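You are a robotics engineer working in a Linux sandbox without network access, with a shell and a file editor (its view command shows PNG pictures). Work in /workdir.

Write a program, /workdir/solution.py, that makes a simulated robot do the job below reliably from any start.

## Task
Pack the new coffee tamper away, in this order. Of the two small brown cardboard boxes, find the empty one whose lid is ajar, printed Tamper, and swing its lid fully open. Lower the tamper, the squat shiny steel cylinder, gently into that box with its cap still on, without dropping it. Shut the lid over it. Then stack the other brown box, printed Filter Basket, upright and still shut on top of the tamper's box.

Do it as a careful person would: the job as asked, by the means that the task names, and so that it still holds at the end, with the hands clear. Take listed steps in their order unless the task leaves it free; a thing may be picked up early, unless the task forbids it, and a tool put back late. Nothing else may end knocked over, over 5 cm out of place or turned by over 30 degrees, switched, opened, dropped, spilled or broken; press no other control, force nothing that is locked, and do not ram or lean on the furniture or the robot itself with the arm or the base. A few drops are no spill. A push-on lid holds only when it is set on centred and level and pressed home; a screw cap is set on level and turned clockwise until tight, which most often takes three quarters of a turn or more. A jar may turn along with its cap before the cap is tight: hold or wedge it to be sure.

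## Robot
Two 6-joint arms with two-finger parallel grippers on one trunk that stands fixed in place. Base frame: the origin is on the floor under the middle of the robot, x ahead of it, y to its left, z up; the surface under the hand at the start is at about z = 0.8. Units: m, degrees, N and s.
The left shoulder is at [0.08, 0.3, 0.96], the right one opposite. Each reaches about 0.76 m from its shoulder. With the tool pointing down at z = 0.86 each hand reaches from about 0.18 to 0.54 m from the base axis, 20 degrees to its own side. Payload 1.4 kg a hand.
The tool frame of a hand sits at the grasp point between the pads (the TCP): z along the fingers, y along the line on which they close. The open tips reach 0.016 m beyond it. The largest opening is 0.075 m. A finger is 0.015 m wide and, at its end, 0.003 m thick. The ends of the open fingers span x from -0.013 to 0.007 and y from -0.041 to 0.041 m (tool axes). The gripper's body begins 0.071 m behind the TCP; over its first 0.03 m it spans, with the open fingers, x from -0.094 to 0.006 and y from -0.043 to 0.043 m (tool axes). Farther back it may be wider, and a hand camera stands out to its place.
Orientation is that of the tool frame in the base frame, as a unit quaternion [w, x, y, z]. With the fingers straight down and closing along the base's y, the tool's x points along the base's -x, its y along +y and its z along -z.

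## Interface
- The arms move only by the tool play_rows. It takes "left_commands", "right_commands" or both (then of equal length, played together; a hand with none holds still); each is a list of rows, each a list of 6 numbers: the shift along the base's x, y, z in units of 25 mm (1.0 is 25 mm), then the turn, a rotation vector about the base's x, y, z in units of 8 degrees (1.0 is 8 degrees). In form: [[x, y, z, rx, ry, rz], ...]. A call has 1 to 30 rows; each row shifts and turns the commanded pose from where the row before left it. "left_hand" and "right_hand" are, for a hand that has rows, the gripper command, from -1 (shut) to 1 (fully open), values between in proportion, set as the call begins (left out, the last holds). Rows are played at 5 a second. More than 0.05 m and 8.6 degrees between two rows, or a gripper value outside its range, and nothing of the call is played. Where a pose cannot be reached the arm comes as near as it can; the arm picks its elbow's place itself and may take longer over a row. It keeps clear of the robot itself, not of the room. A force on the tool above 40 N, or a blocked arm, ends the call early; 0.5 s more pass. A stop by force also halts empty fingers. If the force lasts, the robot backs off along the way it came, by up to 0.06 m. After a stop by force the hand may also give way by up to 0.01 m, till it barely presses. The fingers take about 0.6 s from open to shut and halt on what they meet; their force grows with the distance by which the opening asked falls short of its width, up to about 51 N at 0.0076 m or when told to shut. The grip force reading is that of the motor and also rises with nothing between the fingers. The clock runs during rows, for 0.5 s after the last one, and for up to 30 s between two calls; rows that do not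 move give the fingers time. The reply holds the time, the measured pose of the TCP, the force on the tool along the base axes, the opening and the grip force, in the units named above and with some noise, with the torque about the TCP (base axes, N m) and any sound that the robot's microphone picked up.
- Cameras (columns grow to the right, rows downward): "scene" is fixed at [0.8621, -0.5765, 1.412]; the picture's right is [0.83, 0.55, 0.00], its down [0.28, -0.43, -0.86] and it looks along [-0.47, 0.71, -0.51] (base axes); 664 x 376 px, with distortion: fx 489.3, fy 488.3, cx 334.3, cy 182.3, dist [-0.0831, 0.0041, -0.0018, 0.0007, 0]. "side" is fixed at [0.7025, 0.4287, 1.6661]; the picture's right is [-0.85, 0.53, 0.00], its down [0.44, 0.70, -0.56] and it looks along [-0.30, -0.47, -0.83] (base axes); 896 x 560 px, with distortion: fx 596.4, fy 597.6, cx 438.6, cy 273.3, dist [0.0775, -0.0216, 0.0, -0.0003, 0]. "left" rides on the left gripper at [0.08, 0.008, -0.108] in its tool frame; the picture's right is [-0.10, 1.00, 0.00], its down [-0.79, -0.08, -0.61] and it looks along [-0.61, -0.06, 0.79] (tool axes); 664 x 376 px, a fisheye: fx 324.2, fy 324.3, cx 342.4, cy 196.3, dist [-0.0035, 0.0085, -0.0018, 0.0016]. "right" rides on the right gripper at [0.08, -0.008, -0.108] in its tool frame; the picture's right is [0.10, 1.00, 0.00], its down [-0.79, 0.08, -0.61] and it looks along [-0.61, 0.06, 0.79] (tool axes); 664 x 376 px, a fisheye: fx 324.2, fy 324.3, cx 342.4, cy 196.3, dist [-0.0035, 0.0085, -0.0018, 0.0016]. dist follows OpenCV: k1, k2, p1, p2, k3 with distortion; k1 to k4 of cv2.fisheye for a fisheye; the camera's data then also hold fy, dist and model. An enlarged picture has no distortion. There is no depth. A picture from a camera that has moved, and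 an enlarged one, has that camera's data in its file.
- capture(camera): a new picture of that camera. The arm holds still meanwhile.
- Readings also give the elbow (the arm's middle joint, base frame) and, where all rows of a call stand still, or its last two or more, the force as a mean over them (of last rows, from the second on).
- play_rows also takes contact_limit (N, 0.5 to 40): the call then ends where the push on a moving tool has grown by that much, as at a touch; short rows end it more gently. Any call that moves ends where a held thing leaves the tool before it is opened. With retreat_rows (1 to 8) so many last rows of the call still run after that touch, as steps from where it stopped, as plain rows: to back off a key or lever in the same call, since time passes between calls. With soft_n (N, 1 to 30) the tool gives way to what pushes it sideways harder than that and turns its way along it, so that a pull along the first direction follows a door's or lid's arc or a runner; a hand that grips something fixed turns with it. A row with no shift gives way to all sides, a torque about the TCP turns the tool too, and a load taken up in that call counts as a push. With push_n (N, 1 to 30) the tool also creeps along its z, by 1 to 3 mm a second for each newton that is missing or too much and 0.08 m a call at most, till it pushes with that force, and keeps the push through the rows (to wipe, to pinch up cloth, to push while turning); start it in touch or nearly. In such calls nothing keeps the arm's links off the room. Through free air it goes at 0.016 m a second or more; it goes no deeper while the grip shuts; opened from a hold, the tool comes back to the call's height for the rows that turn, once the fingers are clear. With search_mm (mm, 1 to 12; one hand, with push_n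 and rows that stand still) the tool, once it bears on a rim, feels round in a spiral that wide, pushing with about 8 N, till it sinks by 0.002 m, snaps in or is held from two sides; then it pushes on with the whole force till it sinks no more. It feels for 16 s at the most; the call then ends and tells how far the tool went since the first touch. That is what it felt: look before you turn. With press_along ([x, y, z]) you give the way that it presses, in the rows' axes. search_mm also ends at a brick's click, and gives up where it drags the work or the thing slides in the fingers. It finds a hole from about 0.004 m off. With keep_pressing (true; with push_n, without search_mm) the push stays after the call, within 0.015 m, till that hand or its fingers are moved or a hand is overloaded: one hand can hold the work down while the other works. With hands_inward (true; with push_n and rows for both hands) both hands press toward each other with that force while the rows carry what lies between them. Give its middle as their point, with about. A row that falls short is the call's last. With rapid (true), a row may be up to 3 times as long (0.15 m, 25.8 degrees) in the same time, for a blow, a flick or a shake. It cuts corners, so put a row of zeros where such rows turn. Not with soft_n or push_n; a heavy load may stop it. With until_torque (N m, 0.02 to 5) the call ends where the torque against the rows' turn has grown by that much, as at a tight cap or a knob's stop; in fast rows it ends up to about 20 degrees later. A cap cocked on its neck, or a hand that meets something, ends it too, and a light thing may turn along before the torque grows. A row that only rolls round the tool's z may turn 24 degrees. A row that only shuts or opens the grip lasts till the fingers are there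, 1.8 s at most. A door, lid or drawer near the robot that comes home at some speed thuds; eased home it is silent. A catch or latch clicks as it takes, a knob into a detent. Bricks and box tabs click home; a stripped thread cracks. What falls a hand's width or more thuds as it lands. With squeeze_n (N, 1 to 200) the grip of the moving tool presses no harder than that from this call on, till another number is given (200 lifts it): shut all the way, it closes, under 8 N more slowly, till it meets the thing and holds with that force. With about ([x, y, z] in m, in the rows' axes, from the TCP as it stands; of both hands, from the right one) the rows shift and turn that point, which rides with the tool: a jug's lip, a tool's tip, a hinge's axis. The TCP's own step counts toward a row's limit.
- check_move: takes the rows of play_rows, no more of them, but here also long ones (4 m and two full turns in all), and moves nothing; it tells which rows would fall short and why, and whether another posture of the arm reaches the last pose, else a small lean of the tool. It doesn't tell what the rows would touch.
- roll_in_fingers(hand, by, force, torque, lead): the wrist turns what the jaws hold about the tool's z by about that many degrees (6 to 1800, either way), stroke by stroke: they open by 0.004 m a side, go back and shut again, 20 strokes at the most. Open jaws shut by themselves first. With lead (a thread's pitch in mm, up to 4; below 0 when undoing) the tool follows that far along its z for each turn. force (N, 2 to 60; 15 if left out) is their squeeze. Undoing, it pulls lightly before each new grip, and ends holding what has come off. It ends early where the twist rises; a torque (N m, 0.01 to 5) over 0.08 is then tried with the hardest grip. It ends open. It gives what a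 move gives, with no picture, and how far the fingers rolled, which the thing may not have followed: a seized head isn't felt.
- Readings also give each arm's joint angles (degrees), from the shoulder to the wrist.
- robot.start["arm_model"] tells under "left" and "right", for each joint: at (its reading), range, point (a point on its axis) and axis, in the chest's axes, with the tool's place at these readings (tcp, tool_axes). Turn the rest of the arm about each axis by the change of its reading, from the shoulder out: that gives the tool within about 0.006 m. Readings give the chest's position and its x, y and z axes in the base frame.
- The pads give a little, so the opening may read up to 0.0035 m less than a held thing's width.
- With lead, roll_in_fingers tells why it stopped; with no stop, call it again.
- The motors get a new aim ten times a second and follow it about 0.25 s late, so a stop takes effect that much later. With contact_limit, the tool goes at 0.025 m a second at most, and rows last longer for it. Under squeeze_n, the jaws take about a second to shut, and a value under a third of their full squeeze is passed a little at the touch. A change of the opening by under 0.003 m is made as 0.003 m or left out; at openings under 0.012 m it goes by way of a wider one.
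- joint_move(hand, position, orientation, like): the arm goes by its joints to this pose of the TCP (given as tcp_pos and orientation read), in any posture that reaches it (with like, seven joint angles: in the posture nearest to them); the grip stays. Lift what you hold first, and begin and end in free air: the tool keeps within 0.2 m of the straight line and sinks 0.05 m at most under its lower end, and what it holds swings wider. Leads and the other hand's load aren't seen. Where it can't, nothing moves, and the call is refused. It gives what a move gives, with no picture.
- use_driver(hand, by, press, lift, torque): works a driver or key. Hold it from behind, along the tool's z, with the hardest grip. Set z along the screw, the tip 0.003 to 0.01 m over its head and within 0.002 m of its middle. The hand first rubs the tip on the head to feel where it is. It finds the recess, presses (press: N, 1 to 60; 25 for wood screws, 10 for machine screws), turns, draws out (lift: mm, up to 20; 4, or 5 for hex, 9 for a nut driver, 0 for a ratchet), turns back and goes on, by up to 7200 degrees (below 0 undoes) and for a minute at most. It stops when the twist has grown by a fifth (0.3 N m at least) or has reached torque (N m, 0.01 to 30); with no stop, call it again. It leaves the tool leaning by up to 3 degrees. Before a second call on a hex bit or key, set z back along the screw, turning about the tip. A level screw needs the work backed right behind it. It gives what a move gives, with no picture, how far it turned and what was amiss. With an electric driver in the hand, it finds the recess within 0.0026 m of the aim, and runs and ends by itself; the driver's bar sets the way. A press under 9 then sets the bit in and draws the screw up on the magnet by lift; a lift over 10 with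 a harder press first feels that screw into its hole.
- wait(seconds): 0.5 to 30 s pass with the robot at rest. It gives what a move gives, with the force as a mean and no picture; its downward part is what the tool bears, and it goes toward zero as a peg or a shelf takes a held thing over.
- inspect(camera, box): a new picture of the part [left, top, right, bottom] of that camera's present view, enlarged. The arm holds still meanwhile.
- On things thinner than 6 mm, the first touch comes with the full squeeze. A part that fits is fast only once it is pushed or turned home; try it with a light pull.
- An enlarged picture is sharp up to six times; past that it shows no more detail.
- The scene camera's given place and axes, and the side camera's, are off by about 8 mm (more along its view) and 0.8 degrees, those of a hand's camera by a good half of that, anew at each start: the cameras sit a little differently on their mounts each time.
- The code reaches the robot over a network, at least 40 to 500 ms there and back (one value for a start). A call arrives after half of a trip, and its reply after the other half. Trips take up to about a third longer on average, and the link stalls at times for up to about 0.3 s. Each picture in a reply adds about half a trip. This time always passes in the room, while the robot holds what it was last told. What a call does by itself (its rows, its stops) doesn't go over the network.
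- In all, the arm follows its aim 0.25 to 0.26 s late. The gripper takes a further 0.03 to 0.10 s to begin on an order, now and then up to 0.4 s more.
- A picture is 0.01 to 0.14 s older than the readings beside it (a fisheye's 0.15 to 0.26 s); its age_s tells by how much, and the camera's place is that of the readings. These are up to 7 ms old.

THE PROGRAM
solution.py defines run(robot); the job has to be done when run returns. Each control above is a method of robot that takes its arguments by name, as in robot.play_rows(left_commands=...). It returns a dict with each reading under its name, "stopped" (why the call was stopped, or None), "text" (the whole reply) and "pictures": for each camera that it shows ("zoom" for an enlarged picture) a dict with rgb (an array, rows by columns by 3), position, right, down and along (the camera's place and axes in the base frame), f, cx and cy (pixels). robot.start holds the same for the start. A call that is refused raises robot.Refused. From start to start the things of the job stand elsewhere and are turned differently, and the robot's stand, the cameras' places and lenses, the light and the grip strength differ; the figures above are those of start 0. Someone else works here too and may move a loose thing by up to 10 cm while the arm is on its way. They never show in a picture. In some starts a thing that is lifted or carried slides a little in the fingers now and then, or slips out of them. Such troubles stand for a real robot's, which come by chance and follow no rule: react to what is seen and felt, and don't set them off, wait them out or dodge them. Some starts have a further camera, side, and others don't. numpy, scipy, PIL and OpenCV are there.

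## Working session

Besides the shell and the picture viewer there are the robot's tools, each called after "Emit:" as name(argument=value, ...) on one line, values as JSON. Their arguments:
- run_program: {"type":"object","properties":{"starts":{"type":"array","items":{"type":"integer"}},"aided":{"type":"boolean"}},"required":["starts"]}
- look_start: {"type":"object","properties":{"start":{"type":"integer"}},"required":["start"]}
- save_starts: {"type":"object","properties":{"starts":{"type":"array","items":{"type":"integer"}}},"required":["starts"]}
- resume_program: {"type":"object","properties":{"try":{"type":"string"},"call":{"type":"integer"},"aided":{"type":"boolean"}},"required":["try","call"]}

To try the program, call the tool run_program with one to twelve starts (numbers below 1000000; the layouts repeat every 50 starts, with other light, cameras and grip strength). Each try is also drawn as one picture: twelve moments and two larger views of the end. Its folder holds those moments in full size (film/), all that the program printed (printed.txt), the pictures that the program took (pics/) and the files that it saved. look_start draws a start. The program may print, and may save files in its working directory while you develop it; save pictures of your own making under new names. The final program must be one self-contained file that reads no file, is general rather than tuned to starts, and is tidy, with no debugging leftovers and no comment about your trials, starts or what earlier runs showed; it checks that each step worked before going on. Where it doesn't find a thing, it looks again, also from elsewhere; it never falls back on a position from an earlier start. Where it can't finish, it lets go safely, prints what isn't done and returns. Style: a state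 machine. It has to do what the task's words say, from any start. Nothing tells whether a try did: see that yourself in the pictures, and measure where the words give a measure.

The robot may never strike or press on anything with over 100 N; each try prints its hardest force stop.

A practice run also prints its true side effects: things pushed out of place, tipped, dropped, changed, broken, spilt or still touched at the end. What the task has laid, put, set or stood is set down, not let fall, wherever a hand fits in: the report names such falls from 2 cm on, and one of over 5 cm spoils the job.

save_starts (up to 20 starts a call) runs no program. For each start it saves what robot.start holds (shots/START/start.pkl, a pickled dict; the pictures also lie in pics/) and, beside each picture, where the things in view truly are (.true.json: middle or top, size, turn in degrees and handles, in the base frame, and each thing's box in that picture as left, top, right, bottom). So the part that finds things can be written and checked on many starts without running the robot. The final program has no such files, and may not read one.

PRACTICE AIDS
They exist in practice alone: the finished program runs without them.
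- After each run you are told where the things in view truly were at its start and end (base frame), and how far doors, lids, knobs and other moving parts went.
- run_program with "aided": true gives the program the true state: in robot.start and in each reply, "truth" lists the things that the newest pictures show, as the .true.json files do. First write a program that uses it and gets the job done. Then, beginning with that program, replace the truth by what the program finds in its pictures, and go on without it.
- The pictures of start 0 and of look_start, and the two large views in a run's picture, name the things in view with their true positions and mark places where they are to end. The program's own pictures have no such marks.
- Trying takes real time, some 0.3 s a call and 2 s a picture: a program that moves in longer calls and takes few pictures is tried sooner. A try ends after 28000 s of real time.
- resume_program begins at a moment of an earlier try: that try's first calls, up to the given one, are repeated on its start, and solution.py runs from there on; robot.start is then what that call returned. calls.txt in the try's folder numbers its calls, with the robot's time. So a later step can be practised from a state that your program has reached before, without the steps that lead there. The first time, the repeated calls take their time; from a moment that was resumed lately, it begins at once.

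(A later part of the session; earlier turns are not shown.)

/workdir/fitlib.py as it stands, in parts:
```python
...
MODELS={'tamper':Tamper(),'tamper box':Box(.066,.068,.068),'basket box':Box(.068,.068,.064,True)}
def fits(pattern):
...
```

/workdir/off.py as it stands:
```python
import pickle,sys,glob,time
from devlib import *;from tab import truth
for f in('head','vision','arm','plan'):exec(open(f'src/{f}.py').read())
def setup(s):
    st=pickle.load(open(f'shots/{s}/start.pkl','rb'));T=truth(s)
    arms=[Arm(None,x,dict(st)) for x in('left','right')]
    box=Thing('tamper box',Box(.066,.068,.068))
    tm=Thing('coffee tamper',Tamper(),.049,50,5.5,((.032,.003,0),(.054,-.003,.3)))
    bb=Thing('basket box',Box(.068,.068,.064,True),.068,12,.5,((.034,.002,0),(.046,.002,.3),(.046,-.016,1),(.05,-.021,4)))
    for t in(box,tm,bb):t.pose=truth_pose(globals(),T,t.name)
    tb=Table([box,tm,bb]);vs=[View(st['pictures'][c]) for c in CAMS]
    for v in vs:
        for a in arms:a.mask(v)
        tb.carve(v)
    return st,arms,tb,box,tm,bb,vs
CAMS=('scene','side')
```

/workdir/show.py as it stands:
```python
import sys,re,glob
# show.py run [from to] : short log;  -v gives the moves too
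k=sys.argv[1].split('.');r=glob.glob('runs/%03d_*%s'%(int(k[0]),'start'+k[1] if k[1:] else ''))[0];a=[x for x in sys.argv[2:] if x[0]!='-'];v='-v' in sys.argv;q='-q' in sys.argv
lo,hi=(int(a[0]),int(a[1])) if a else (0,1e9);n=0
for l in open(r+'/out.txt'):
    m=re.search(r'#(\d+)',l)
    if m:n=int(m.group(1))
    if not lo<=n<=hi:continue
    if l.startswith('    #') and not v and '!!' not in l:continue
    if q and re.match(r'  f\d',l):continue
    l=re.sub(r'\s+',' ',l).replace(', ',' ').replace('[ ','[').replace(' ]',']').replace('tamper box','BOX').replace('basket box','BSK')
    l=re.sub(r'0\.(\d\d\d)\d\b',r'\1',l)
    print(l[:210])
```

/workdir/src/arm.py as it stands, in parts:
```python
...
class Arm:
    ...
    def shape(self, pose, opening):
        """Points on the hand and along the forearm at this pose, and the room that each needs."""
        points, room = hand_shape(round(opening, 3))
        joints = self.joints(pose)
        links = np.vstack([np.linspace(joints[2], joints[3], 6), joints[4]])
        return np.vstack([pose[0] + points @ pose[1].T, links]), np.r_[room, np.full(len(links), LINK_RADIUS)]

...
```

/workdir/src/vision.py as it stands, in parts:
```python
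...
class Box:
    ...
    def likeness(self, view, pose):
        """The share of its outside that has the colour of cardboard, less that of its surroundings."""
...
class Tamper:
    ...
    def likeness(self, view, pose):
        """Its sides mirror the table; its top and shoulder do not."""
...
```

```bash
cd /workdir; python3 show.py 21.8 170 222 | cut -c1-210 | head -70
```

```text
 f52 #170 fit BSK [526.2 286.5 785.5] yaw 29.3 tilt [2.7 3.8] lid 0.0 m0.94 s0.94 l0.50 v0.59 ERR [11. 7.8 -14.5] y0.3 l0.0 
 f53 #172 fit BSK [526.8 288.1 785.9] yaw 29.3 tilt [2.5 3.8] lid 0.0 m0.92 s0.92 l0.50 v0.59 ERR [10.4 8.1 -14.] y0.3 l0.0 
 f54 #174 fit BSK [527.9 287.2 786.2] yaw 29.2 tilt [2.2 4.] lid 0.0 m0.90 s0.90 l0.50 v0.59 ERR [10.3 8.3 -13.8] y0.2 l0.0 
== STACK #174 
 f55 #177 fit BSK [409.7 -129. 909.9] yaw -76.0 tilt [-0.1 -0.9] lid 0.0 m0.86 s0.86 l0.50 v0.59 ERR [1.6 10.1 -11.1] y0.0 l0.0 
 f56 #177 fit BOX [545.4 -142.2 809.] yaw 13.0 tilt [4.5 -4.4] lid 6.0 m0.58 s0.58 l0.61 v0.34 ERR [28.6 2.9 21.7] y3.0 l6.0 
STACK: the box has moved 
== RECOVER #177 
 f57 #181 fit BSK [527.5 418.1 919.9] yaw -12.8 tilt [1.3 -0.6] lid 0.0 m0.93 s0.93 l0.50 v0.58 ERR [5.9 -5.6 -9.1] y-1.8 l0.0 
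== SURVEY #181 
 f58 #183 rec BOX [524.6 -151.6 802.9] yaw 10.5 tilt [0. 0.] lid -1.6 m0.68 s0.72 l0.64 v1.00 ERR [-4.4 5.4 2.9] y0.5 l-1.6 
 plan ('left' 61 (0.046 0.002 0.3) 0 'cost 0.5' None 'turn' 270) 
== STACK #184 
 f59 #187 fit BSK [407.9 -132.7 900.9] yaw -79.0 tilt [-0.1 0.3] lid 0.0 m0.89 s0.89 l0.50 v0.59 ERR [0.9 10.7 -11.1] y-2.0 l0.0 
 f60 #187 fit BOX [520.4 -165.5 820.9] yaw 8.6 tilt [2.6 -0.1] lid -1.1 m0.53 s0.53 l0.55 v0.56 ERR [-2.3 -8.6 26.2] y-1.4 l-1.1 
STACK: the BOX isn't where it was last seen 
== RECOVER #187 
 f61 #191 fit BSK [527.9 418.4 917.1] yaw -15.4 tilt [-0.2 -0.4] lid 0.0 m0.95 s0.95 l0.50 v0.58 ERR [4.7 -5.1 -8.9] y-3.4 l0.0 
== SURVEY #191 
 f62 #193 rec BOX [524.4 -151.7 802.5] yaw 10.5 tilt [0. -0.] lid -1.6 m0.68 s0.72 l0.64 v1.00 ERR [-4.6 5.2 2.5] y0.5 l-1.6 
 plan ('left' 61 (0.046 0.002 0.3) 0 'cost 0.5' None 'turn' 270) 
== STACK #194 
 f63 #197 fit BSK [407.5 -134.2 902.5] yaw -79.3 tilt [-0.1 -0.1] lid 0.0 m0.90 s0.90 l0.50 v0.59 ERR [0.4 10.7 -11.5] y-3.3 l0.0 
 f64 #197 fit BOX [541.6 -155.3 799.6] yaw 3.3 tilt [-1.7 0.9] lid -0.3 m0.47 s0.47 l0.47 v0.36 ERR [7.9 4.4 -4.6] y-6.7 l-0.3 
STACK: the BOX isn't where it was last seen 
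== RECOVER #197 
 f65 #201 fit BSK [528. 416.2 916.6] yaw -15.0 tilt [0.1 0.1] lid 0.0 m0.96 s0.96 l0.50 v0.58 ERR [4.2 -4.7 -9.4] y-4.0 l0.0 
== SURVEY #201 
 f66 #203 rec BOX [524.5 -151.6 802.7] yaw 10.5 tilt [-0. -0.] lid -1.6 m0.68 s0.72 l0.64 v1.00 ERR [-4.5 5.3 2.7] y0.5 l-1.6 
 plan ('left' 61 (0.046 0.002 0.3) 0 'cost 0.5' None 'turn' 270) 
== STACK #204 
 f67 #207 fit BSK [407.3 -136. 903.7] yaw -78.8 tilt [-0.2 0.4] lid 0.0 m0.91 s0.91 l0.50 v0.58 ERR [0.1 10.4 -11.4] y-3.8 l0.0 
 f68 #207 fit BOX [549.3 -144.9 806.4] yaw 11.2 tilt [-0.3 -4.9] lid -0.6 m0.51 s0.51 l0.58 v0.48 ERR [19.5 -1.4 7.3] y1.2 l-0.6 
STACK: the BOX isn't where it was last seen 
== RECOVER #207 
 f69 #211 fit BSK [528.5 417.6 916.4] yaw -14.2 tilt [-0.2 0.] lid 0.0 m0.94 s0.94 l0.50 v0.58 ERR [4.3 -5.4 -9.6] y-4.2 l0.0 
== SURVEY #211 
 f70 #213 rec BOX [524.4 -151.7 802.5] yaw 10.5 tilt [0. -0.] lid -1.6 m0.68 s0.72 l0.64 v1.00 ERR [-4.6 5.2 2.5] y0.5 l-1.6 
 plan ('left' 61 (0.046 0.002 0.3) 0 'cost 0.5' None 'turn' 270) 
== STACK #214 
 f71 #217 fit BSK [406.1 -135.4 898.6] yaw -78.3 tilt [0.4 -0.1] lid 0.0 m0.89 s0.89 l0.50 v0.59 ERR [0.6 10.5 -11.4] y-3.3 l0.0 
 f72 #217 fit BOX [550.4 -142.6 800.5] yaw 9.5 tilt [-0.9 -0.9] lid 2.7 m0.56 s0.56 l0.59 v0.36 ERR [18.9 11.9 -1.5] y-0.5 l2.7 
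 f73 #219 fit BSK [430.5 -123.3 895.2] yaw -80.4 tilt [-0.2 -0.2] lid 0.0 m0.88 s0.88 l0.50 v0.59 ERR [2.3 11.5 -10.8] y-3.4 l0.0 
 f74 #219 fit BOX [572.7 -141.3 795.7] yaw 11.5 tilt [0.4 -2.5] lid 5.3 m0.49 s0.49 l0.47 v0.37 ERR [44.7 8.8 -2.4] y1.5 l5.3 
STACK: the BOX isn't where it was last seen 
== GIVE_UP #219 
Not done: stack the BSK on it. 
 plan ('left' 61 (0.046 0.002 0.3) 0 'cost 1.9' [0.39 0.04 0.8] 'turn' 270) 
== SET_ASIDE #219 
 f75 #221 fit BSK [390.4 39.7 830.6] yaw -30.2 tilt [-0.1 -0.5] lid 0.0 m0.88 s0.88 l0.50 v0.58 ERR [5.2 3.2 -16.4] y-3.2 l0.0 
```

```bash
cd /workdir; ls runs/021_start8 | head -5; ls runs/021_start8/pics | sed -n 60,80p; grep -n "#177\|#187" runs/021_start8/out.txt | cut -c1-250; cat mont.py; cat fitlib.py
```

```text
calls.txt
film
film.png
fit_000.jpg
fit_001.jpg
083_right.png
086_right.json
086_right.png
089_right.json
089_right.png
092_right.json
092_right.png
094_right.json
094_right.png
105_right.json
105_right.png
114_right.json
114_right.png
125_right.json
125_right.png
130_right.json
130_right.png
142_right.json
142_right.png
145_right.json
145_right.png
201:  f55 #177 fit basket box [ 409.7 -129.   909.9] yaw -76.0 tilt [-0.1 -0.9] lid 0.0 m0.86 s0.86 l0.50 v0.59 ERR [  1.6  10.1 -11.1] y0.0 l0.0
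202:  f56 #177 fit tamper box [ 545.4 -142.2  809. ] yaw 13.0 tilt [ 4.5 -4.4] lid 6.0 m0.58 s0.58 l0.61 v0.34 ERR [28.6  2.9 21.7] y3.0 l6.0
204:== RECOVER #177
215:  f59 #187 fit basket box [ 407.9 -132.7  900.9] yaw -79.0 tilt [-0.1  0.3] lid 0.0 m0.89 s0.89 l0.50 v0.59 ERR [  0.9  10.7 -11.1] y-2.0 l0.0
216:  f60 #187 fit tamper box [ 520.4 -165.5  820.9] yaw 8.6 tilt [ 2.6 -0.1] lid -1.1 m0.53 s0.53 l0.55 v0.56 ERR [-2.3 -8.6 26.2] y-1.4 l-1.1
218:== RECOVER #187
import sys,cv2,numpy as np
def mont(ims,cols,out,w=None):
    if w: ims=[cv2.resize(i,(w,int(i.shape[0]*w/i.shape[1])),interpolation=cv2.INTER_AREA if w<i.shape[1] else cv2.INTER_CUBIC) for i in ims]
    H=max(i.shape[0] for i in ims);W=max(i.shape[1] for i in ims)
    rows=(len(ims)+cols-1)//cols
    M=np.zeros((rows*H,cols*W,3),np.uint8)
    for k,i in enumerate(ims):
        M[k//cols*H:k//cols*H+i.shape[0],k%cols*W:k%cols*W+i.shape[1]]=i
    cv2.imwrite(out,M)
if __name__=='__main__':
    out=sys.argv[1];cols=int(sys.argv[2]);w=int(sys.argv[3])
    ims=[]
    for f in sys.argv[4:]:
        i=cv2.imread(f); cv2.putText(i,f.split("/")[-1],(5,i.shape[0]-6),0,0.45,(0,255,0),1); ims.append(i)
    mont(ims,cols,out,w or None)
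import pickle,glob,sys,os,json
for f in('head','vision','arm'):exec(open(f'src/{f}.py').read())
MODELS={'tamper':Tamper(),'tamper box':Box(.066,.068,.068),'basket box':Box(.068,.068,.064,True)}
def fits(pattern):
    for r in sorted(glob.glob(pattern)):
        if not os.path.exists(r+'/fits.pkl'):continue
        log,st=pickle.load(open(r+'/log.pkl','rb'));F=pickle.load(open(r+'/fits.pkl','rb'))
        files=sorted(glob.glob(r+'/pics/*.png'))
        meta={}
        for f in files:
            j=json.load(open(f[:-4]+'.json'));meta.setdefault(tuple(np.round(j['position'],4))+(round(j['f'],1),),[]).append(f)
        for i,f in enumerate(F):
            name,k,s,pics=log[f['n']-1]
            if not pics:continue
            c,pic=list(pics.items())[-1] if name!='play_rows' else (None,None)
            if pic is None:continue
            fs=meta.get(tuple(np.round(pic['position'],4))+(round(pic['f'],1),))
            if not fs:continue
            fn=min(fs,key=lambda x:abs(int(os.path.basename(x)[:3])-f['n']))
            v=View(dict(pic,rgb=cv2.imread(fn)[:,:,::-1].copy()));v.p,v.R=f['cam']
            if v.blocked.shape!=f['shape']:continue
            v.blocked=np.unpackbits(f['blocked'])[:np.prod(f['shape'])].reshape(f['shape'])
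            p=Pose(f['p'],f['R'],f['lid']);p.merit=f['merit']
            yield r[5:],i,f,c,v,p
```

```bash
cd /workdir; R=runs/021_start8; python3 mont.py v/a.png 2 664 $R/pics/177_left.png $R/pics/187_left.png; python3 mont.py v/b.png 4 300 $R/fit_056.jpg $R/fit_060.jpg $R/fit_064.jpg $R/fit_072.jpg; python3 -c "
import cv2,numpy as np
a=cv2.imread('v/a.png');b=cv2.imread('v/b.png');W=max(a.shape[1],b.shape[1])
cv2.imwrite('v/a.png',np.vstack([np.pad(x,((0,0),(0,W-x.shape[1]),(0,0))) for x in (a,b)]))"
```

```text
[ WARN:0@0.008] global loadsave.cpp:275 findDecoder imread_('runs/021_start8/pics/177_left.png'): can't open/read file: check file path/integrity
Traceback (most recent call last):
  File "/workdir/mont.py", line 14, in <module>
    i=cv2.imread(f); cv2.putText(i,f.split("/")[-1],(5,i.shape[0]-6),0,0.45,(0,255,0),1); ims.append(i)
                                                       ^^^^^^^
AttributeError: 'NoneType' object has no attribute 'shape'
```

View /workdir/v/a.png

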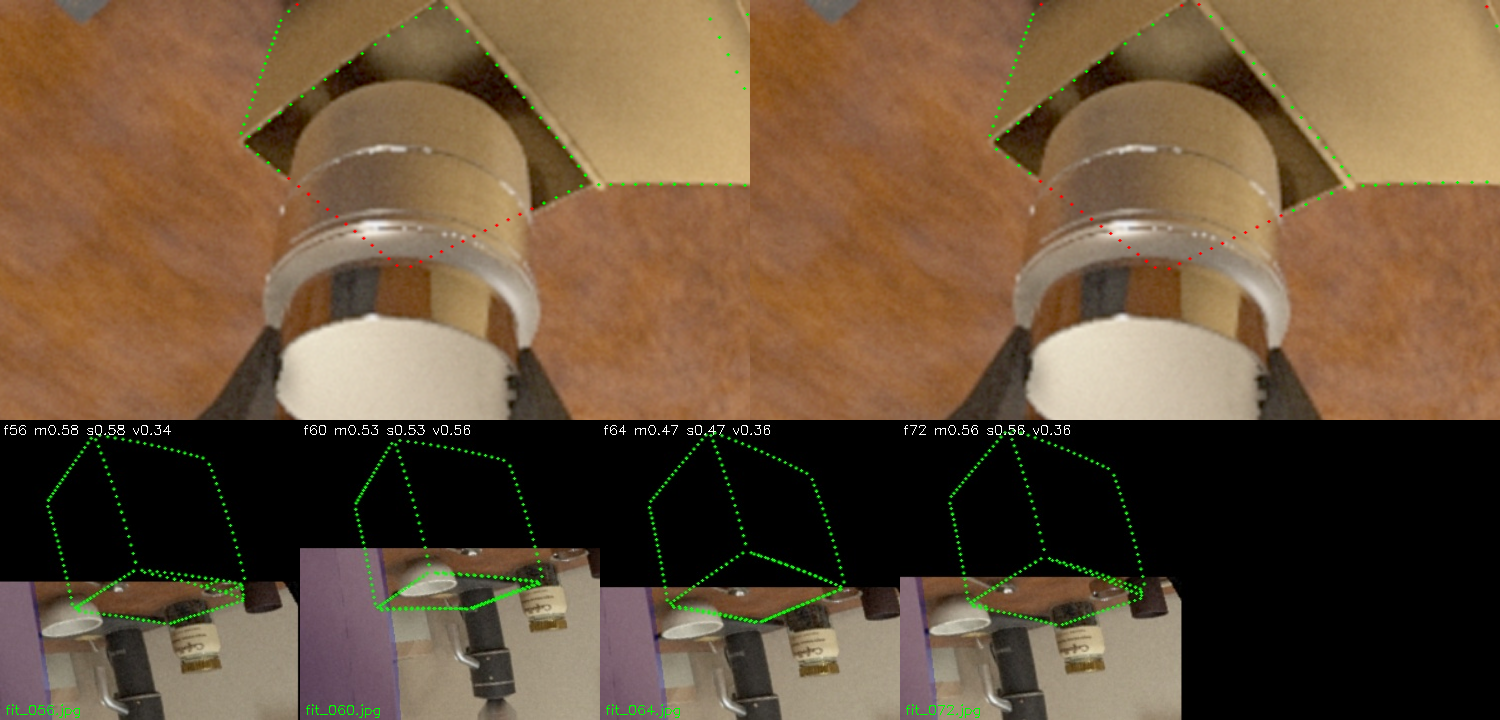

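```bash
cd /workdir; R=runs/021_start8; ls $R/pics/*.png | tail -22 | xargs -n1 basename | tr '\n' ' '; sed -n 196,203p $R/out.txt | cut -c1-200; cat t_plan.py; cat t_sl.py
```

```text
218_side.png 219_zoom.png 220_scene.png 223_left.png 228_left.png 229_side.png 230_zoom.png 231_scene.png 234_left.png 239_left.png 240_side.png 241_zoom.png 242_scene.png 245_left.png 250_left.png 251_side.png 252_zoom.png 253_scene.png 256_left.png 258_left.png 260_left.png 281_left.png     #173 t304 l n7 [0.5281, 0.29, 0.8461] lag [-2.1 -0.4 -2. ] F [-0.4, -0.5, 1.3] op 0.0676 15.5 | B[529, -157, 834]/0 L-0.0 [520, 283, 832]/0
  f54 #174 fit basket box [527.9 287.2 786.2] yaw 29.2 tilt [2.2 4. ] lid 0.0 m0.90 s0.90 l0.50 v0.59 ERR [ 10.3   8.3 -13.8] y0.2 l0.0
== STACK #174
    #175 t311 l n30 [0.5139, 0.0267, 1.0011] lag [-103.8 -154.6  -32.9] F [2.3, -1.5, 1.4] op 0.0676 16.0 | B[529, -157, 834]/0 L-0.0 [506, 21, 986]/4
    #176 t315 l n13 [0.4096, -0.1284, 0.9704] lag [ 0.5  0.5 -2.2] F [0.3, 0.8, 1.4] op 0.0676 16.0 | B[529, -157, 834]/0 L-0.0 [408, -140, 953]/7
  f55 #177 fit basket box [ 409.7 -129.   909.9] yaw -76.0 tilt [-0.1 -0.9] lid 0.0 m0.86 s0.86 l0.50 v0.59 ERR [  1.6  10.1 -11.1] y0.0 l0.0
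  f56 #177 fit tamper box [ 545.4 -142.2  809. ] yaw 13.0 tilt [ 4.5 -4.4] lid 6.0 m0.58 s0.58 l0.61 v0.34 ERR [28.6  2.9 21.7] y3.0 l6.0
STACK: the box has moved
exec(open('off.py').read())
def dm(m,th):
    if not m:return 'NONE'
    g=m.entry(0);R=g[1];tilt=np.degrees(np.arcsin(-R[2,0]));tip=g[0]+R@TIP
    return '%s%3.0f h%2.0f c%4.1f%s'%(m.arm.side[0],tilt,tip[2]*1000,m.cost,' @%d'%(np.degrees(m.heading+m.turn)%360).round() if not m.place else ' >(%.2f,%.2f)'%tuple(m.place.p[:2]))
def ds(k):
    if not k:return 'NONE'
    return '%s t%2.0f o%3.0f %s'%(k.arm.side[0],np.degrees(np.arccos(-k.R[2,2])),np.degrees(k.overhang),'open' if k.opening else 'shut')
for s in range(int(sys.argv[1]),int(sys.argv[2])):
    st,arms,tb,box,tm,bb,vs=setup(s);t0=time.time();out=[]
    out.append(ds(plan_stroke(tb,arms,box,True)));box.pose.lid=np.radians(150)
    def mv(th):
        r=[]
        for i in range(3):
            m=MovePlanner(tb,arms,th,box).plan();r.append(dm(m,th))
            if not m or not m.place:break
            th.pose=Pose(m.place.p,m.place.R@about_z(m.turn))
        return ', '.join(r)
    out.append(mv(tm));tm.pose=None
    out.append(ds(plan_stroke(tb,arms,box,False)));box.pose.lid=0
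    out.append(mv(bb))
    print(s,' | '.join(out),'%.0fs'%(time.time()-t0),flush=True)
import sys,re,glob,numpy as np
for run in sys.argv[2:]:
  for r in sorted(glob.glob('runs/%03d_*'%int(run)),key=lambda r:int(r.split('start')[1])):
    L=open(r+'/out.txt').read().split('\n');plan=''
    for i,l in enumerate(L):
        if l.startswith('  plan (') and 'cost' in l:plan=re.sub(r"[',]",'',l[8:]).split(')')[0]
        if l.startswith('== '+sys.argv[1]):
            f=[x for x in L[i+1:i+9] if x.startswith('  f')][:2]
            if len(f)<2:continue
            e=[re.search(r'ERR \[(.*?)\]',x) for x in f]
            if not all(e):print(r[5:],plan,'no truth');continue
            e=[np.array(x.group(1).split(),float) for x in e]
            print(r[5:].replace('_start','.'),plan,'|',re.search(r'm\d.*v\d\.\d+',f[1]).group(0),'rel',(e[1]-e[0]).round(0))
```

```bash
cd /workdir; R=runs/021_start8; python3 mont.py v/a.png 2 560 $R/pics/218_side.png $R/pics/228_left.png; python3 t_sl.py STACK 18 19 20 21 | cut -c1-120; cat off.py
```

```text
018.0 left 55 (0.034 0.002 0.0 | m0.68 s0.68 l0.64 v0.66 rel [ 0.  0. -3.]
018.1 right 52 (0.034 0.002 0.0 | m0.78 s0.78 l0.73 v0.66 rel [-2.  1. -1.]
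018.2 left 55 (0.034 0.002 0.0 | m0.69 s0.79 l0.88 v0.26 rel [-3.  5.  4.]
019.4 left 43 (0.034 0.002 0.0 | m0.68 s0.68 l0.56 v0.68 rel [ 0. -1.  3.]
019.5 left 61 (0.046 0.002 0.3 | m0.81 s0.81 l0.84 v0.50 rel [ 3. -8.  7.]
019.5 left 61 (0.046 0.002 0.3 | m0.86 s0.86 l0.86 v0.48 rel [ 3. -8.  7.]
019.5 left 61 (0.046 0.002 0.3 | m0.83 s0.83 l0.85 v0.46 rel [ 3. -8.  6.]
019.5 left 61 (0.046 0.002 0.3 | m0.85 s0.85 l0.86 v0.49 rel [ 2. -8.  6.]
019.5 left 61 (0.046 0.002 0.3 | m0.84 s0.84 l0.83 v0.49 rel [ 2. -8.  6.]
019.6 left 46 (0.034 0.002 0.0 | m0.70 s0.70 l0.58 v0.60 rel [-3. -0.  3.]
019.6 right -18 (0.034 0.002 0.0 | m0.75 s0.75 l0.43 v0.72 rel [3. 1. 3.]
019.7 left 55 (0.034 0.002 0.0 | m0.83 s0.83 l0.85 v0.54 rel [-1. -0. -1.]
019.13 left 69 (0.05 -0.021 4.0 | m0.85 s0.85 l0.85 v0.59 rel [ 1. -2.  1.]
019.45 left 69 (0.05 -0.021 4.0 | m0.80 s0.80 l0.89 v0.64 rel [-3. -3.  4.]
020.3 left 55 (0.034 0.002 0.0 | m0.70 s0.70 l0.61 v0.61 rel [-2. -3. -0.]
020.5 left 58 (0.046 0.002 0.3 | m0.83 s0.83 l0.87 v0.56 rel [ 2.  0. -0.]
020.6 left 46 (0.034 0.002 0.0 | m0.74 s0.74 l0.68 v0.64 rel [ 0. -2.  0.]
020.8 left 61 (0.046 0.002 0.3 | m0.54 s0.54 l0.53 v0.46 rel [ 26. -19.  47.]
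020.8 left 61 (0.046 0.002 0.3 | m0.50 s0.57 l0.56 v0.27 rel [-2. -6. 16.]
020.8 left 61 (0.046 0.002 0.3 | m0.56 s0.56 l0.73 v0.42 rel [ 20. -20.  29.]
020.8 left 61 (0.046 0.002 0.3 | m0.64 s0.64 l0.77 v0.42 rel [ 11. -15.  34.]
020.9 right 40 (0.034 0.002 0.0 | m0.89 s0.89 l0.78 v0.36 rel [-2.  0.  1.]
020.10 left 49 (0.034 0.002 0.0 | m0.74 s0.74 l0.71 v0.66 rel [ 1. -0.  2.]
020.11 left 65 (0.046 -0.016 1.0 | m0.54 s0.90 l0.82 v0.18 rel [-2. -1. -3.]
020.12 right 52 (0.034 0.002 0.0 | m0.93 s0.93 l0.84 v0.41 rel [-1. -3.  1.]
020.45 left 71 (0.05 -0.021 4.0 | m0.81 s0.81 l0.83 v0.69 rel [-1.  2. -3.]
021.8 left 61 (0.046 0.002 0.3 | m0.58 s0.58 l0.61 v0.34 rel [27. -7. 33.]
021.8 left 61 (0.046 0.002 0.3 | m0.53 s0.53 l0.55 v0.56 rel [ -3. -19.  37.]
021.8 left 61 (0.046 0.002 0.3 | m0.47 s0.47 l0.47 v0.36 rel [ 8. -6.  7.]
021.8 left 61 (0.046 0.002 0.3 | m0.51 s0.51 l0.58 v0.48 rel [ 19. -12.  19.]
021.8 left 61 (0.046 0.002 0.3 | m0.56 s0.56 l0.59 v0.36 rel [18.  1. 10.]
021.11 left 67 (0.046 -0.016 1.0 | m0.90 s0.90 l0.85 v0.31 rel [-0. -1. -1.]
021.45 left 71 (0.05 -0.021 4.0 | m0.81 s0.81 l0.86 v0.62 rel [-1.  2. -4.]
021.102 left 55 (0.034 0.002 0.0 | m0.87 s0.87 l0.81 v0.42 rel [-1.  1. -1.]
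021.119 right 46 (0.034 0.002 0.0 | m0.84 s0.84 l0.87 v0.58 rel [-0. -1.  1.]
021.123 left 55 (0.034 0.002 0.0 | m0.71 s0.71 l0.62 v0.71 rel [-2.  3. -4.]
021.137 right 55 (0.034 0.002 0.0 | m0.83 s0.83 l0.72 v0.47 rel [-10.  -4.   2.]
021.140 left 55 (0.034 0.002 0.0 | m0.78 s0.78 l0.80 v0.64 rel [ 1. -1. -2.]
021.146 left 61 (0.046 -0.016 1.0 | m0.83 s0.83 l0.79 v0.65 rel [ 3. -3. -2.]
021.148 left 52 (0.034 0.002 0.0 | m0.71 s0.71 l0.59 v0.69 rel [-2. -1. -1.]
021.149 left 52 (0.034 0.002 0.0 | m0.82 s0.82 l0.80 v0.73 rel [-3. -1. -0.]
import pickle,sys,glob,time
from devlib import *;from tab import truth
for f in('head','vision','arm','plan'):exec(open(f'src/{f}.py').read())
def setup(s):
    st=pickle.load(open(f'shots/{s}/start.pkl','rb'));T=truth(s)
    arms=[Arm(None,x,dict(st)) for x in('left','right')]
    box=Thing('tamper box',Box(.066,.068,.068))
    tm=Thing('coffee tamper',Tamper(),.049,50,5.5,((.032,.003,0),(.054,-.003,.3)))
    bb=Thing('basket box',Box(.068,.068,.064,True),.068,12,.5,((.034,.002,0),(.046,.002,.3),(.046,-.016,1),(.05,-.021,4)))
    for t in(box,tm,bb):t.pose=truth_pose(globals(),T,t.name)
    tb=Table([box,tm,bb]);vs=[View(st['pictures'][c]) for c in CAMS]
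    for v in vs:
        for a in arms:a.mask(v)
        tb.carve(v)
    return st,arms,tb,box,tm,bb,vs
CAMS=('scene','side')
```

View /workdir/v/a.png

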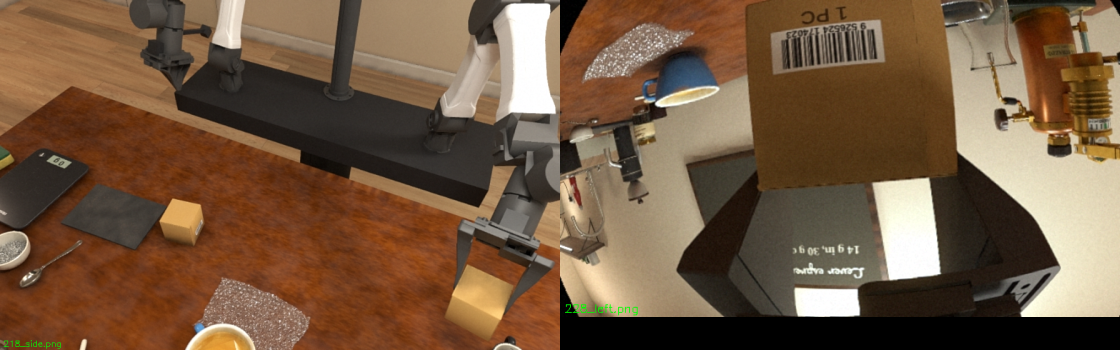

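```bash
cd /workdir; cat > t_like.py <<'E'
from fitlib import *
rows=[]
for pat in sys.argv[1:]:
  for r,i,f,c,v,p in fits(pat):
    if f['name']=='tamper' or not v.fisheye or f['fn']!='fit':continue
    m=MODELS[f['name']]
    rows.append((m.likeness(v,p),r,i,f['name'],p.merit))
rows.sort()
L=np.array([x[0] for x in rows]);print(len(L),np.percentile(L,[1,2,5,10,25,50]).round(2))
for x in rows[:40]:print('%.2f %s f%d %s m%.2f'%x)
E
time python3 t_like.py 'runs/021_*' 'runs/020_*' | cut -c1-100
```

```text
710 [-0.03  0.    0.    0.25  0.71  0.94]
-0.18 020_start11 f81 basket box m0.73
-0.18 020_start11 f71 basket box m0.49
-0.08 021_start8 f73 basket box m0.88
-0.05 020_start11 f76 basket box m0.78
-0.04 020_start9 f46 basket box m0.72
-0.04 020_start11 f78 basket box m0.74
-0.04 021_start119 f57 basket box m0.78
-0.03 020_start3 f56 basket box m0.88
-0.03 020_start11 f65 basket box m0.70
-0.03 020_start11 f77 basket box m0.71
-0.03 021_start11 f58 basket box m0.75
-0.03 021_start8 f63 basket box m0.90
-0.02 021_start11 f59 basket box m0.78
-0.01 020_start11 f70 basket box m0.78
0.00 020_start11 f80 tamper box m0.54
0.00 020_start12 f51 basket box m0.77
0.00 020_start12 f52 basket box m0.76
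0.00 020_start12 f53 basket box m0.76
0.00 020_start45 f63 basket box m0.86
0.00 020_start45 f64 tamper box m0.81
0.00 020_start45 f65 basket box m0.78
0.00 020_start45 f66 basket box m0.84
0.00 020_start6 f52 basket box m0.90
0.00 020_start6 f53 basket box m0.89
0.00 020_start6 f54 basket box m0.83
0.00 020_start8 f58 basket box m0.86
0.00 020_start8 f59 basket box m0.89
0.00 020_start8 f60 basket box m0.87
0.00 020_start8 f76 basket box m0.79
0.00 021_start102 f42 basket box m0.81
0.00 021_start102 f43 basket box m0.84
0.00 021_start119 f62 basket box m0.86
0.00 021_start119 f63 basket box m0.79
0.00 021_start137 f52 basket box m0.84
0.00 021_start137 f53 basket box m0.85
0.00 021_start137 f55 basket box m0.81
0.00 021_start137 f56 basket box m0.74
0.00 021_start148 f53 basket box m0.89
0.00 021_start149 f48 basket box m0.91
0.00 021_start8 f52 basket box m0.94
real	0m27.392s
user	0m23.624s
sys	0m2.788s
```

```bash
cd /workdir; cat ed.py; python3 show.py 21.11 132 190 -v | cut -c1-190 | head -70
```

```text
def sub(f,a,b):
    f='src/'+f+'.py';s=open(f).read(); assert s.count(a)==1,(f,s.count(a),a); open(f,'w').write(s.replace(a,b))
def between(f,a,b,new):
    f='src/'+f+'.py';s=open(f).read(); assert s.count(a)==1,(f,s.count(a),a); i=s.index(a); j=s.index(b,i+1) if b else len(s); open(f,'w').write(s[:i]+new+s[j:])
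 #132 t247 r n3 [446 -183 934] lag [-0.8 -0.5 0.] F [2.8 1.1 1.5] op 0.0 0.2 | B[556 -152 834]/0 L150.0 [764 246 832]/0 
 f40 #133 fit BOX [554.3 -154.2 796.1] yaw 11.1 tilt [3.9 -0.6] lid 157.6 m0.69 s0.69 l0.58 v0.97 ERR [7.4 -3.7 3.3] y-1.9 l7.6 
 #134 t250 r n9 [459 -177 889] lag [1.3 0.3 1.4] F [-2.8 -0.4 -0.1] op 0.0 0.1 | B[556 -152 834]/0 L150.0 [764 246 832]/0 
 f41 #135 fit BOX [557. -155.1 794.8] yaw 10.3 tilt [1.8 -1.1] lid 154.0 m0.76 s0.76 l0.64 v0.92 ERR [4. -5. -2.5] y-2.7 l4.0 
 #136 t254 r n9 [0.48 -172 913] lag [0.5 -0.8 -1.] F [-4.7 -1.7 -1.7] op 0.0 0.1 | B[556 -152 834]/0 L127.4 [764 246 832]/0 
 #137 t256 r n8 [506 -168 929] lag [-0.5 0.5 -0.5] F [-4.7 -2.3 -1.7] op 0.0 0.1 | B[556 -152 834]/0 L100.4 [764 246 832]/0 
 #138 t259 r n8 [532 -163 932] lag [-0.8 0.2 -0.7] F [-8.5 -3.2 -3.1] op 0.0 0.1 | B[556 -152 834]/0 L71.7 [764 246 832]/0 
 #139 t261 r n7 [551 -160 924] lag [-0.2 0.6 -0.2] F [-8.3 -2.2 -1.9] op 0.0 0.0 | B[556 -152 834]/0 L49.3 [764 246 832]/0 
 #140 t263 r n7 [567 -156 908] lag [1. -1. 0.2] F [-6.1 -0.9 -0.2] op 0.0 0.1 | B[556 -152 834]/0 L27.2 [764 246 832]/0 
 #141 t265 r n7 [578 -157 887] lag [-0.1 1.9 0.5] F [-4.7 -0.3 0.2] op 0.0 0.0 | B[556 -152 834]/0 L3.9 [764 246 832]/0 
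 #142 t267 r n7 [579 -156 883] lag [-1.1 1.3 2.1] F [-4.5 -0.5 0.1] op 0.0 0.0 | B[556 -152 834]/0 L0.2 [764 246 832]/0 !! ['heard: thud'] 
 #143 t270 r n7 [0.58 -156 883] lag [-1.2 1.3 -0.] F [2.4 1.0 2.1] op 0.0 0.1 | B[556 -152 834]/0 L-0.0 [764 246 832]/0 
 #144 t272 r n7 [580 -156 883] lag [-1.6 1.3 -2.4] F [3.1 1.3 3.2] op 0.0 0.2 | B[556 -152 834]/0 L-0.0 [764 246 832]/0 
 #145 t274 r n7 [580 -156 0.883] lag [-1.9 0.9 -4.6] F [3.3 1.8 4.5] op 0.0 0.0 | B[556 -152 834]/0 L-0.0 [764 246 832]/0 
 #146 t276 r n7 [581 -156 884] lag [-0.5 0.5 -1.7] F [-6.8 -1.6 -1.2] op 0.0 0.1 | B[556 -152 834]/0 L-0.0 [764 246 832]/0 
 #147 t277 r n3 [579 -155 895] lag [-0.6 0.1 0.1] F [-3.3 -1.5 -2.0] op 0.0 0.0 | B[556 -152 834]/0 L-0.0 [764 246 832]/0 
 #148 t279 r n7 [0.563 -161 946] lag [-0.7 -0.3 5.5] F [1.3 -1.4 -1.0] op 0.0 0.1 | B[556 -152 834]/0 L-0.0 [764 246 832]/0 
 f42 #149 fit BOX [555. -150.5 799.3] yaw 10.7 tilt [0.7 -2.4] lid 5.3 m0.74 s0.74 l0.65 v0.95 ERR [0.8 -4.6 -1.1] y-2.3 l5.3 
SHUT_LID: the lid is not shut 
== RECOVER #149 
 #150 t282 r n7 [562 -0.161 942] lag [0.4 -0.1 4.5] F [2.3 0.7 1.2] op 0.0 0.0 | B[556 -152 834]/0 L-0.0 [764 246 832]/0 
 #151 t284 r n7 [562 -0.161 942] lag [0.4 -0.1 4.6] F [1.5 -0.3 0.8] op 0.0 0.1 | B[556 -152 834]/0 L-0.0 [764 246 832]/0 
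 #152 t287 r n9 [546 -0.167 997] lag [-0.5 -0.1 1.2] F [1.6 0.1 -2.4] op 0.0 0.0 | B[556 -152 834]/0 L-0.0 [764 246 832]/0 
 #153 t292 r n21 [268 -323 997] lag [0.1 2.1 -7.9] F [1.8 0.3 1.9] op 0.0 0.0 | B[556 -152 834]/0 L-0.0 [764 246 832]/0 
== SURVEY #153 
 f43 #155 rec BOX [562.6 -156.2 803.4] yaw 12.8 tilt [0.3 -0.1] lid -1.2 m0.74 s0.81 l0.75 v1.00 ERR [6.9 -4.3 3.4] y-0.2 l-1.2 
 f44 #156 rec BSK [768.9 243.3 796.2] yaw 42.8 tilt [-0.1 -0.6] lid 0.0 m0.77 s0.79 l0.50 v1.00 ERR [4.7 -3.4 -3.8] y-0.2 l0.0 
== PICK #157 
 plan None 
 #158 t298 l n18 [619 256 960] lag [-1.1 -0.8 -0.2] F [-2.3 0.9 0.4] op 075 0.1 | B[556 -152 834]/0 L-0.0 [764 246 832]/0 
 f45 #159 fit BSK [761. 246.5 787.8] yaw 43.4 tilt [1.8 0.3] lid 0.0 m0.77 s0.77 l0.50 v0.93 ERR [2.3 1.3 -7.8] y0.4 l0.0 
 plan None 
== NUDGE #159 
 plan nudge ('left' 'tilt 52' 'turn 28') 
 #160 t302 l n9 [635 269 893] lag [-0.2 1.8 -1.9] F [0.0 -1.4 2.5] op 075 0.0 | B[556 -152 834]/0 L-0.0 [764 246 832]/0 
 #161 t308 l n7 [635 269 891] lag [-0. 1.5 0.1] F [-2.1 -0.5 0.6] op 000 0.0 | B[556 -152 834]/0 L-0.0 [764 246 832]/0 
 f46 #162 fit BSK [765.2 249. 787.6] yaw 43.6 tilt [1.9 0.4] lid 0.0 m0.78 s0.78 l0.50 v1.00 ERR [4.6 3.8 -8.1] y0.6 l0.0 
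 #163 t312 l n10 [678 268 0.859] lag [1.3 1.2 -0.5] F [-7.6 -0.3 1.0] op 000 0.0 | B[556 -152 834]/0 L-0.0 [764 246 832]/0 
 #164 t313 l n3 [678 270 859] lag [-0.7 -0.9 -0.5] F [-3.1 0.0 0.9] op 000 0.0 | B[556 -152 834]/0 L-0.0 [764 246 832]/0 
 f47 #165 fit BSK [767.7 248.5 790.] yaw 43.7 tilt [2.6 0.2] lid 0.0 m0.76 s0.76 l0.50 v0.84 ERR [6.7 2.7 -6.1] y0.7 l0.0 
 #166 t315 l n3 [680 269 860] lag [-0.2 -0.7 0.6] F [-2.9 -0.5 0.4] op 000 0.0 | B[556 -152 834]/0 L-0.0 [764 246 832]/0 
 #167 t316 l n3 [680 269 860] lag [-0.1 -0.3 -0.3] F [-5.3 -0.1 0.3] op 000 0.0 | B[556 -152 834]/0 L-0.0 [764 246 832]/0 
 f48 #168 fit BSK [767.8 247.7 790.1] yaw 43.5 tilt [2.6 0.3] lid 0.0 m0.77 s0.77 l0.50 v0.89 ERR [6.9 2.1 -6.] y0.5 l0.0 
 #169 t319 l n9 [709 265 829] lag [-0.1 0.5 -0.5] F [-7.7 0.6 -0.4] op 000 0.0 | B[556 -152 834]/0 L-0.0 [764 246 832]/0 
 f49 #170 fit BSK [769.8 243.8 791.1] yaw 44.2 tilt [2.6 0.8] lid -0.0 m0.80 s0.80 l0.50 v0.72 ERR [7.5 -1.7 -6.4] y1.2 l-0.0 
 #171 t325 l n22 [735 219 815] lag [2. -2.3 13.2] F [8.8 -0.9 -2.0] op 000 0.1 | B[556 -152 834]/0 L-0.0 [790 224 832]/0 
 #172 t328 l n11 [704 264 0.828] lag [4.5 1.2 1.6] F [-3.8 -0.2 -1.2] op 000 0.0 | B[556 -152 834]/0 L-0.0 [790 224 832]/0 
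 #173 t331 l n10 [650 270 906] lag [-7.9 1.1 -9.6] F [5.9 -0.7 0.0] op 000 0.0 | B[556 -152 834]/0 L-0.0 [790 224 832]/0 
 f50 #174 fit BSK [792.9 227.1 788.] yaw 67.4 tilt [1.9 0.1] lid -0.0 m0.73 s0.73 l0.50 v1.00 ERR [6.8 3.2 -7.2] y0.4 l-0.0 
== PICK #174 
 plan ('left' 67 (0.05 -0.021 4.0) 270 'cost 7.9' None 'turn' 0) 
 #175 t335 l n14 [695 270 905] lag [0.8 -1.1 -7.] F [-4.6 -0.8 3.5] op 000 0.1 | B[556 -152 834]/0 L-0.0 [790 224 832]/0 
 #176 t337 l n4 [695 0.27 904] lag [0.8 -0.9 -6.3] F [-0.9 0.0 1.5] op 075 0.1 | B[556 -152 834]/0 L-0.0 [790 224 832]/0 
 f51 #177 fit BSK [793.2 223.2 788.7] yaw 67.1 tilt [2.5 1.1] lid -0.0 m0.77 s0.77 l0.50 v0.80 ERR [8.2 1.3 -7.8] y0.1 l-0.0 
 #178 t342 l n16 [0.776 236 881] lag [-3.4 -0.3 -7.] F [4.5 1.0 2.9] op 075 0.1 | B[556 -152 834]/0 L-0.0 [790 224 832]/0 
 #179 t343 l n3 [771 235 869] lag [1.6 1.2 6.2] F [-1.9 0.6 1.4] op 075 0.2 | B[556 -152 834]/0 L-0.0 [790 224 832]/0 
 #180 t344 l n3 [770 235 867] lag [2.1 0.6 6.5] F [2.0 0.2 -0.8] op 075 0.1 | B[556 -152 834]/0 L-0.0 [790 224 832]/0 
 #181 t346 l n3 [772 235 872] lag [-0.7 0.3 1.] F [1.7 0.1 -1.3] op 075 0.1 | B[556 -152 834]/0 L-0.0 [790 224 832]/0 
 f52 #182 fit BSK [797.1 218.6 794.3] yaw 66.3 tilt [3.4 0.] lid -0.0 m0.88 s0.88 l0.50 v0.83 ERR [11.7 -5.3 -4.2] y-0.7 l-0.0 
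 #183 t348 l n5 [771 231 880] lag [4.6 -1.6 -2.4] F [14.1 -0.2 -1.2] op 075 0.1 | B[556 -152 834]/0 L-0.0 [790 224 832]/0 
 #184 t350 l n3 [770 230 878] lag [1.1 0.1 1.8] F [3.1 -0.1 -1.3] op 075 0.1 | B[556 -152 834]/0 L-0.0 [790 224 832]/0 
 #185 t351 l n3 [774 231 888] lag [-2. 0. -8.1] F [-4.6 0.7 -0.2] op 075 0.0 | B[556 -152 834]/0 L-0.0 [790 224 832]/0 
 #186 t353 l n7 [772 233 890] lag [2.2 -2. -1.3] F [2.9 -0.2 -1.7] op 075 0.0 | B[556 -152 834]/0 L-0.0 [790 224 832]/0 
PICK: something is in the way of the left hand 
== RECOVER #186 
 #187 t355 l n7 [770 0.234 893] lag [1.2 -0.8 -3.] F [3.1 -1.2 -0.9] op 075 0.0 | B[556 -152 834]/0 L-0.0 [790 224 832]/0 
 #188 t357 l n4 [770 234 893] lag [1.2 -0.9 -3.1] F [2.2 -0.8 -1.0] op 075 0.0 | B[556 -152 834]/0 L-0.0 [790 224 832]/0 
 #189 t360 l n11 [0.73 252 923] lag [-0.3 -0.4 1.5] F [6.2 -0.7 -1.0] op 075 0.1 | B[556 -152 834]/0 L-0.0 [790 224 832]/0 
 #190 t365 l n23 [270 320 995] lag [-1.6 0.1 -5.2] F [1.7 -1.2 0.6] op 075 0.0 | B[556 -152 834]/0 L-0.0 [790 224 832]/0 
== SURVEY #190 
```

```bash
cd /workdir; python3 show.py 21.45 30 47 -v | cut -c1-170 | head -32; python3 show.py 21.119 10 36 | cut -c1-150 | head -30
```

```text
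 #30 t54 r n3 [319 -072 0.919] lag [-0.2 -0.2 -1.1] F [2.8 3.2 0.9] op 075 0.1 | B[388 -160 834]/0 L150.0 [701 8 845]/180 
 #31 t56 r n8 [309 -090 970] lag [1.7 0.8 3.2] F [0.1 0.3 -2.7] op 075 0.1 | B[388 -161 834]/0 L150.0 [701 8 845]/180 
 f12 #32 fit BOX [390.3 -154.6 797.7] yaw -56.0 tilt [1. -0.7] lid 149.8 m0.78 s0.78 l0.80 v1.00 ERR [5.2 4.3 -0.1] y4.0 l-0.2 
== PICK #32 
 plan ('right' 63 (0.054 -0.003 0.3) 26 'cost 3.0' [0.39 0.04 0.8] 'turn' -4) 
 #33 t62 r n18 [623 -028 919] lag [1. -0.8 -1.] F [-4.9 -1.5 -0.4] op 075 0.0 | B[388 -161 834]/0 L150.0 [701 8 845]/180 
 f13 #34 fit tamper [708.4 4.9 802.] yaw -0.0 tilt [0.7 1.5] lid 0.0 m0.67 s0.67 l0.50 v0.85 ERR [8.8 -0.1 -1.1] y-0.0 l0.0 
 #35 t66 r n16 [704 002 889] lag [-3.3 1.3 -1.5] F [-9.1 -4.2 0.1] op 075 0.0 | B[388 -161 834]/0 L150.0 [701 8 845]/180 
 #36 t68 r n3 [702 003 887] lag [0. 0.1 0.5] F [0.2 0.0 0.4] op 075 0.0 | B[388 -161 834]/0 L150.0 [701 8 845]/180 
 f14 #37 fit tamper [708.5 1.8 804.1] yaw 0.0 tilt [0.1 1.6] lid 0.0 m0.76 s0.76 l0.50 v0.81 ERR [7.6 -3.9 -0.9] y0.0 l0.0 
 #38 t69 r n3 [701 002 887] lag [0.3 -1. -0.7] F [-5.0 -2.3 0.0] op 075 0.1 | B[388 -161 834]/0 L150.0 [701 8 845]/180 
 #39 t71 r n3 [702 001 0.887] lag [-0.1 0.2 0.1] F [2.0 0.9 0.9] op 075 0.1 | B[388 -161 834]/0 L150.0 [701 8 845]/180 
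 f15 #40 fit tamper [7.078e+02 5.000e-01 8.042e+02] yaw 0.0 tilt [-0. 1.7] lid 0.0 m0.79 s0.79 l0.50 v0.81 ERR [6.7 -5.1 -0.8] y0.0 l0.0 
 #41 t73 r n4 [0.698 -001 883] lag [1. -0.1 4.8] F [8.9 4.4 -1.0] op 075 0.0 | B[388 -161 834]/0 L150.0 [701 8 845]/180 
 #42 t74 r n3 [0.698 -001 883] lag [0.4 0.3 4.2] F [2.9 1.3 -1.9] op 075 0.0 | B[388 -161 834]/0 L150.0 [701 8 845]/180 
 #43 t75 r n3 [698 -000 886] lag [0. -0.2 1.6] F [6.2 3.0 -1.8] op 075 0.0 | B[388 -161 834]/0 L150.0 [701 8 845]/180 
 f16 #44 fit tamper [706.9 3.3 805.1] yaw -0.0 tilt [0.4 1.8] lid -0.0 m0.73 s0.73 l0.50 v0.83 ERR [6.5 -2.1 0.3] y-0.0 l-0.0 
 #45 t77 r n3 [701 002 888] lag [-2.6 -0.8 -17.1] F [-8.3 -4.8 0.6] op 075 0.1 | B[388 -161 834]/0 L150.0 [701 8 845]/180 
 #46 t79 r n7 [701 002 899] lag [-0.4 0.4 -10.9] F [-5.9 -2.4 0.0] op 075 0.0 | B[388 -161 834]/0 L150.0 [701 8 845]/180 
PICK: something is in the way of the right hand 
== RECOVER #46 
 #47 t82 r n7 [702 002 914] lag [-1.1 -0.1 -15.] F [-7.1 -4.0 -0.4] op 075 0.1 | B[388 -161 834]/0 L150.0 [701 8 845]/180 
 f4 #10 rec BOX [604.1 -158. 794.] yaw 3.8 tilt [-0. 0.2] lid 45.0 m0.70 s0.78 l0.79 v1.00 ERR [4.1 -11.8 -6.] y-1.2 l0.7 
 f5 #10 rec BSK [607.6 -148.6 802.] yaw 94.6 tilt [-1.3 -2.5] lid 0.0 m0.55 s0.61 l0.50 v1.00 ERR [-121.7 -410.2 1.9] y12.6 l0.0 
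 f6 #11 rec tamper [7.065e+02 -1.000e-01 8.013e+02] yaw 0.0 tilt [-0.5 -0.3] lid 0.0 m0.73 s0.73 l0.50 v1.00 ERR [5. -8.4 -3.7] y0.0 l0.0 
== OPEN_LID #12 
 plan ('right' 'tilt 40' 'over -37' 0.0) 
 f7 #15 fit BOX [604.3 -140.3 802.3] yaw 2.5 tilt [0.3 -0.8] lid 46.5 m0.81 s0.81 l0.73 v1.00 ERR [5.1 3.4 1.9] y-2.5 l2.2 
 plan ('right' 'tilt 46' 'over -7' 0.075) 
 f8 #18 fit BOX [600.3 -146.5 798.4] yaw 2.9 tilt [1.9 -0.2] lid 44.0 m0.70 s0.70 l0.82 v1.00 ERR [5.6 -1.1 -1.1] y-2.1 l-0.3 
 f9 #21 fit BOX [599.6 -143.9 803.6] yaw 3.3 tilt [1.7 -2.1] lid 45.8 m0.76 s0.76 l0.75 v1.00 ERR [3.1 -2.2 2.8] y-1.7 l1.5 
 f10 #24 fit BOX [601.4 -146.6 799.8] yaw 3.2 tilt [1.4 -0.2] lid 43.3 m0.62 s0.62 l0.76 v1.00 ERR [4.5 -1. -0.1] y-1.8 l-1.0 
 f11 #28 fit BOX [599. -144.9 803.1] yaw 3.2 tilt [1.9 -1.1] lid 45.1 m0.78 s0.78 l0.79 v1.00 ERR [2.8 -1.2 2.8] y-1.8 l0.8 
 f12 #30 fit BOX [601.2 -144.3 798.8] yaw 2.1 tilt [2.4 0.2] lid 42.4 m0.82 s0.82 l0.77 v0.86 ERR [3. 2.1 -1.2] y-1.9 l0.4 
 f13 #32 fit BOX [606.7 -142.2 798.7] yaw -1.3 tilt [2.6 -0.2] lid 42.2 m0.81 s0.81 l0.76 v0.83 ERR [3.5 1.6 -1.3] y-1.3 l0.4 
 f14 #35 fit BOX [611.2 -140.5 800.] yaw -4.9 tilt [2.8 -0.5] lid 41.5 m0.79 s0.79 l0.74 v0.79 ERR [3.3 1.8 -0.] y-0.9 l-0.1 
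OPEN_LID: the BOX has moved 
== RECOVER #35 
```

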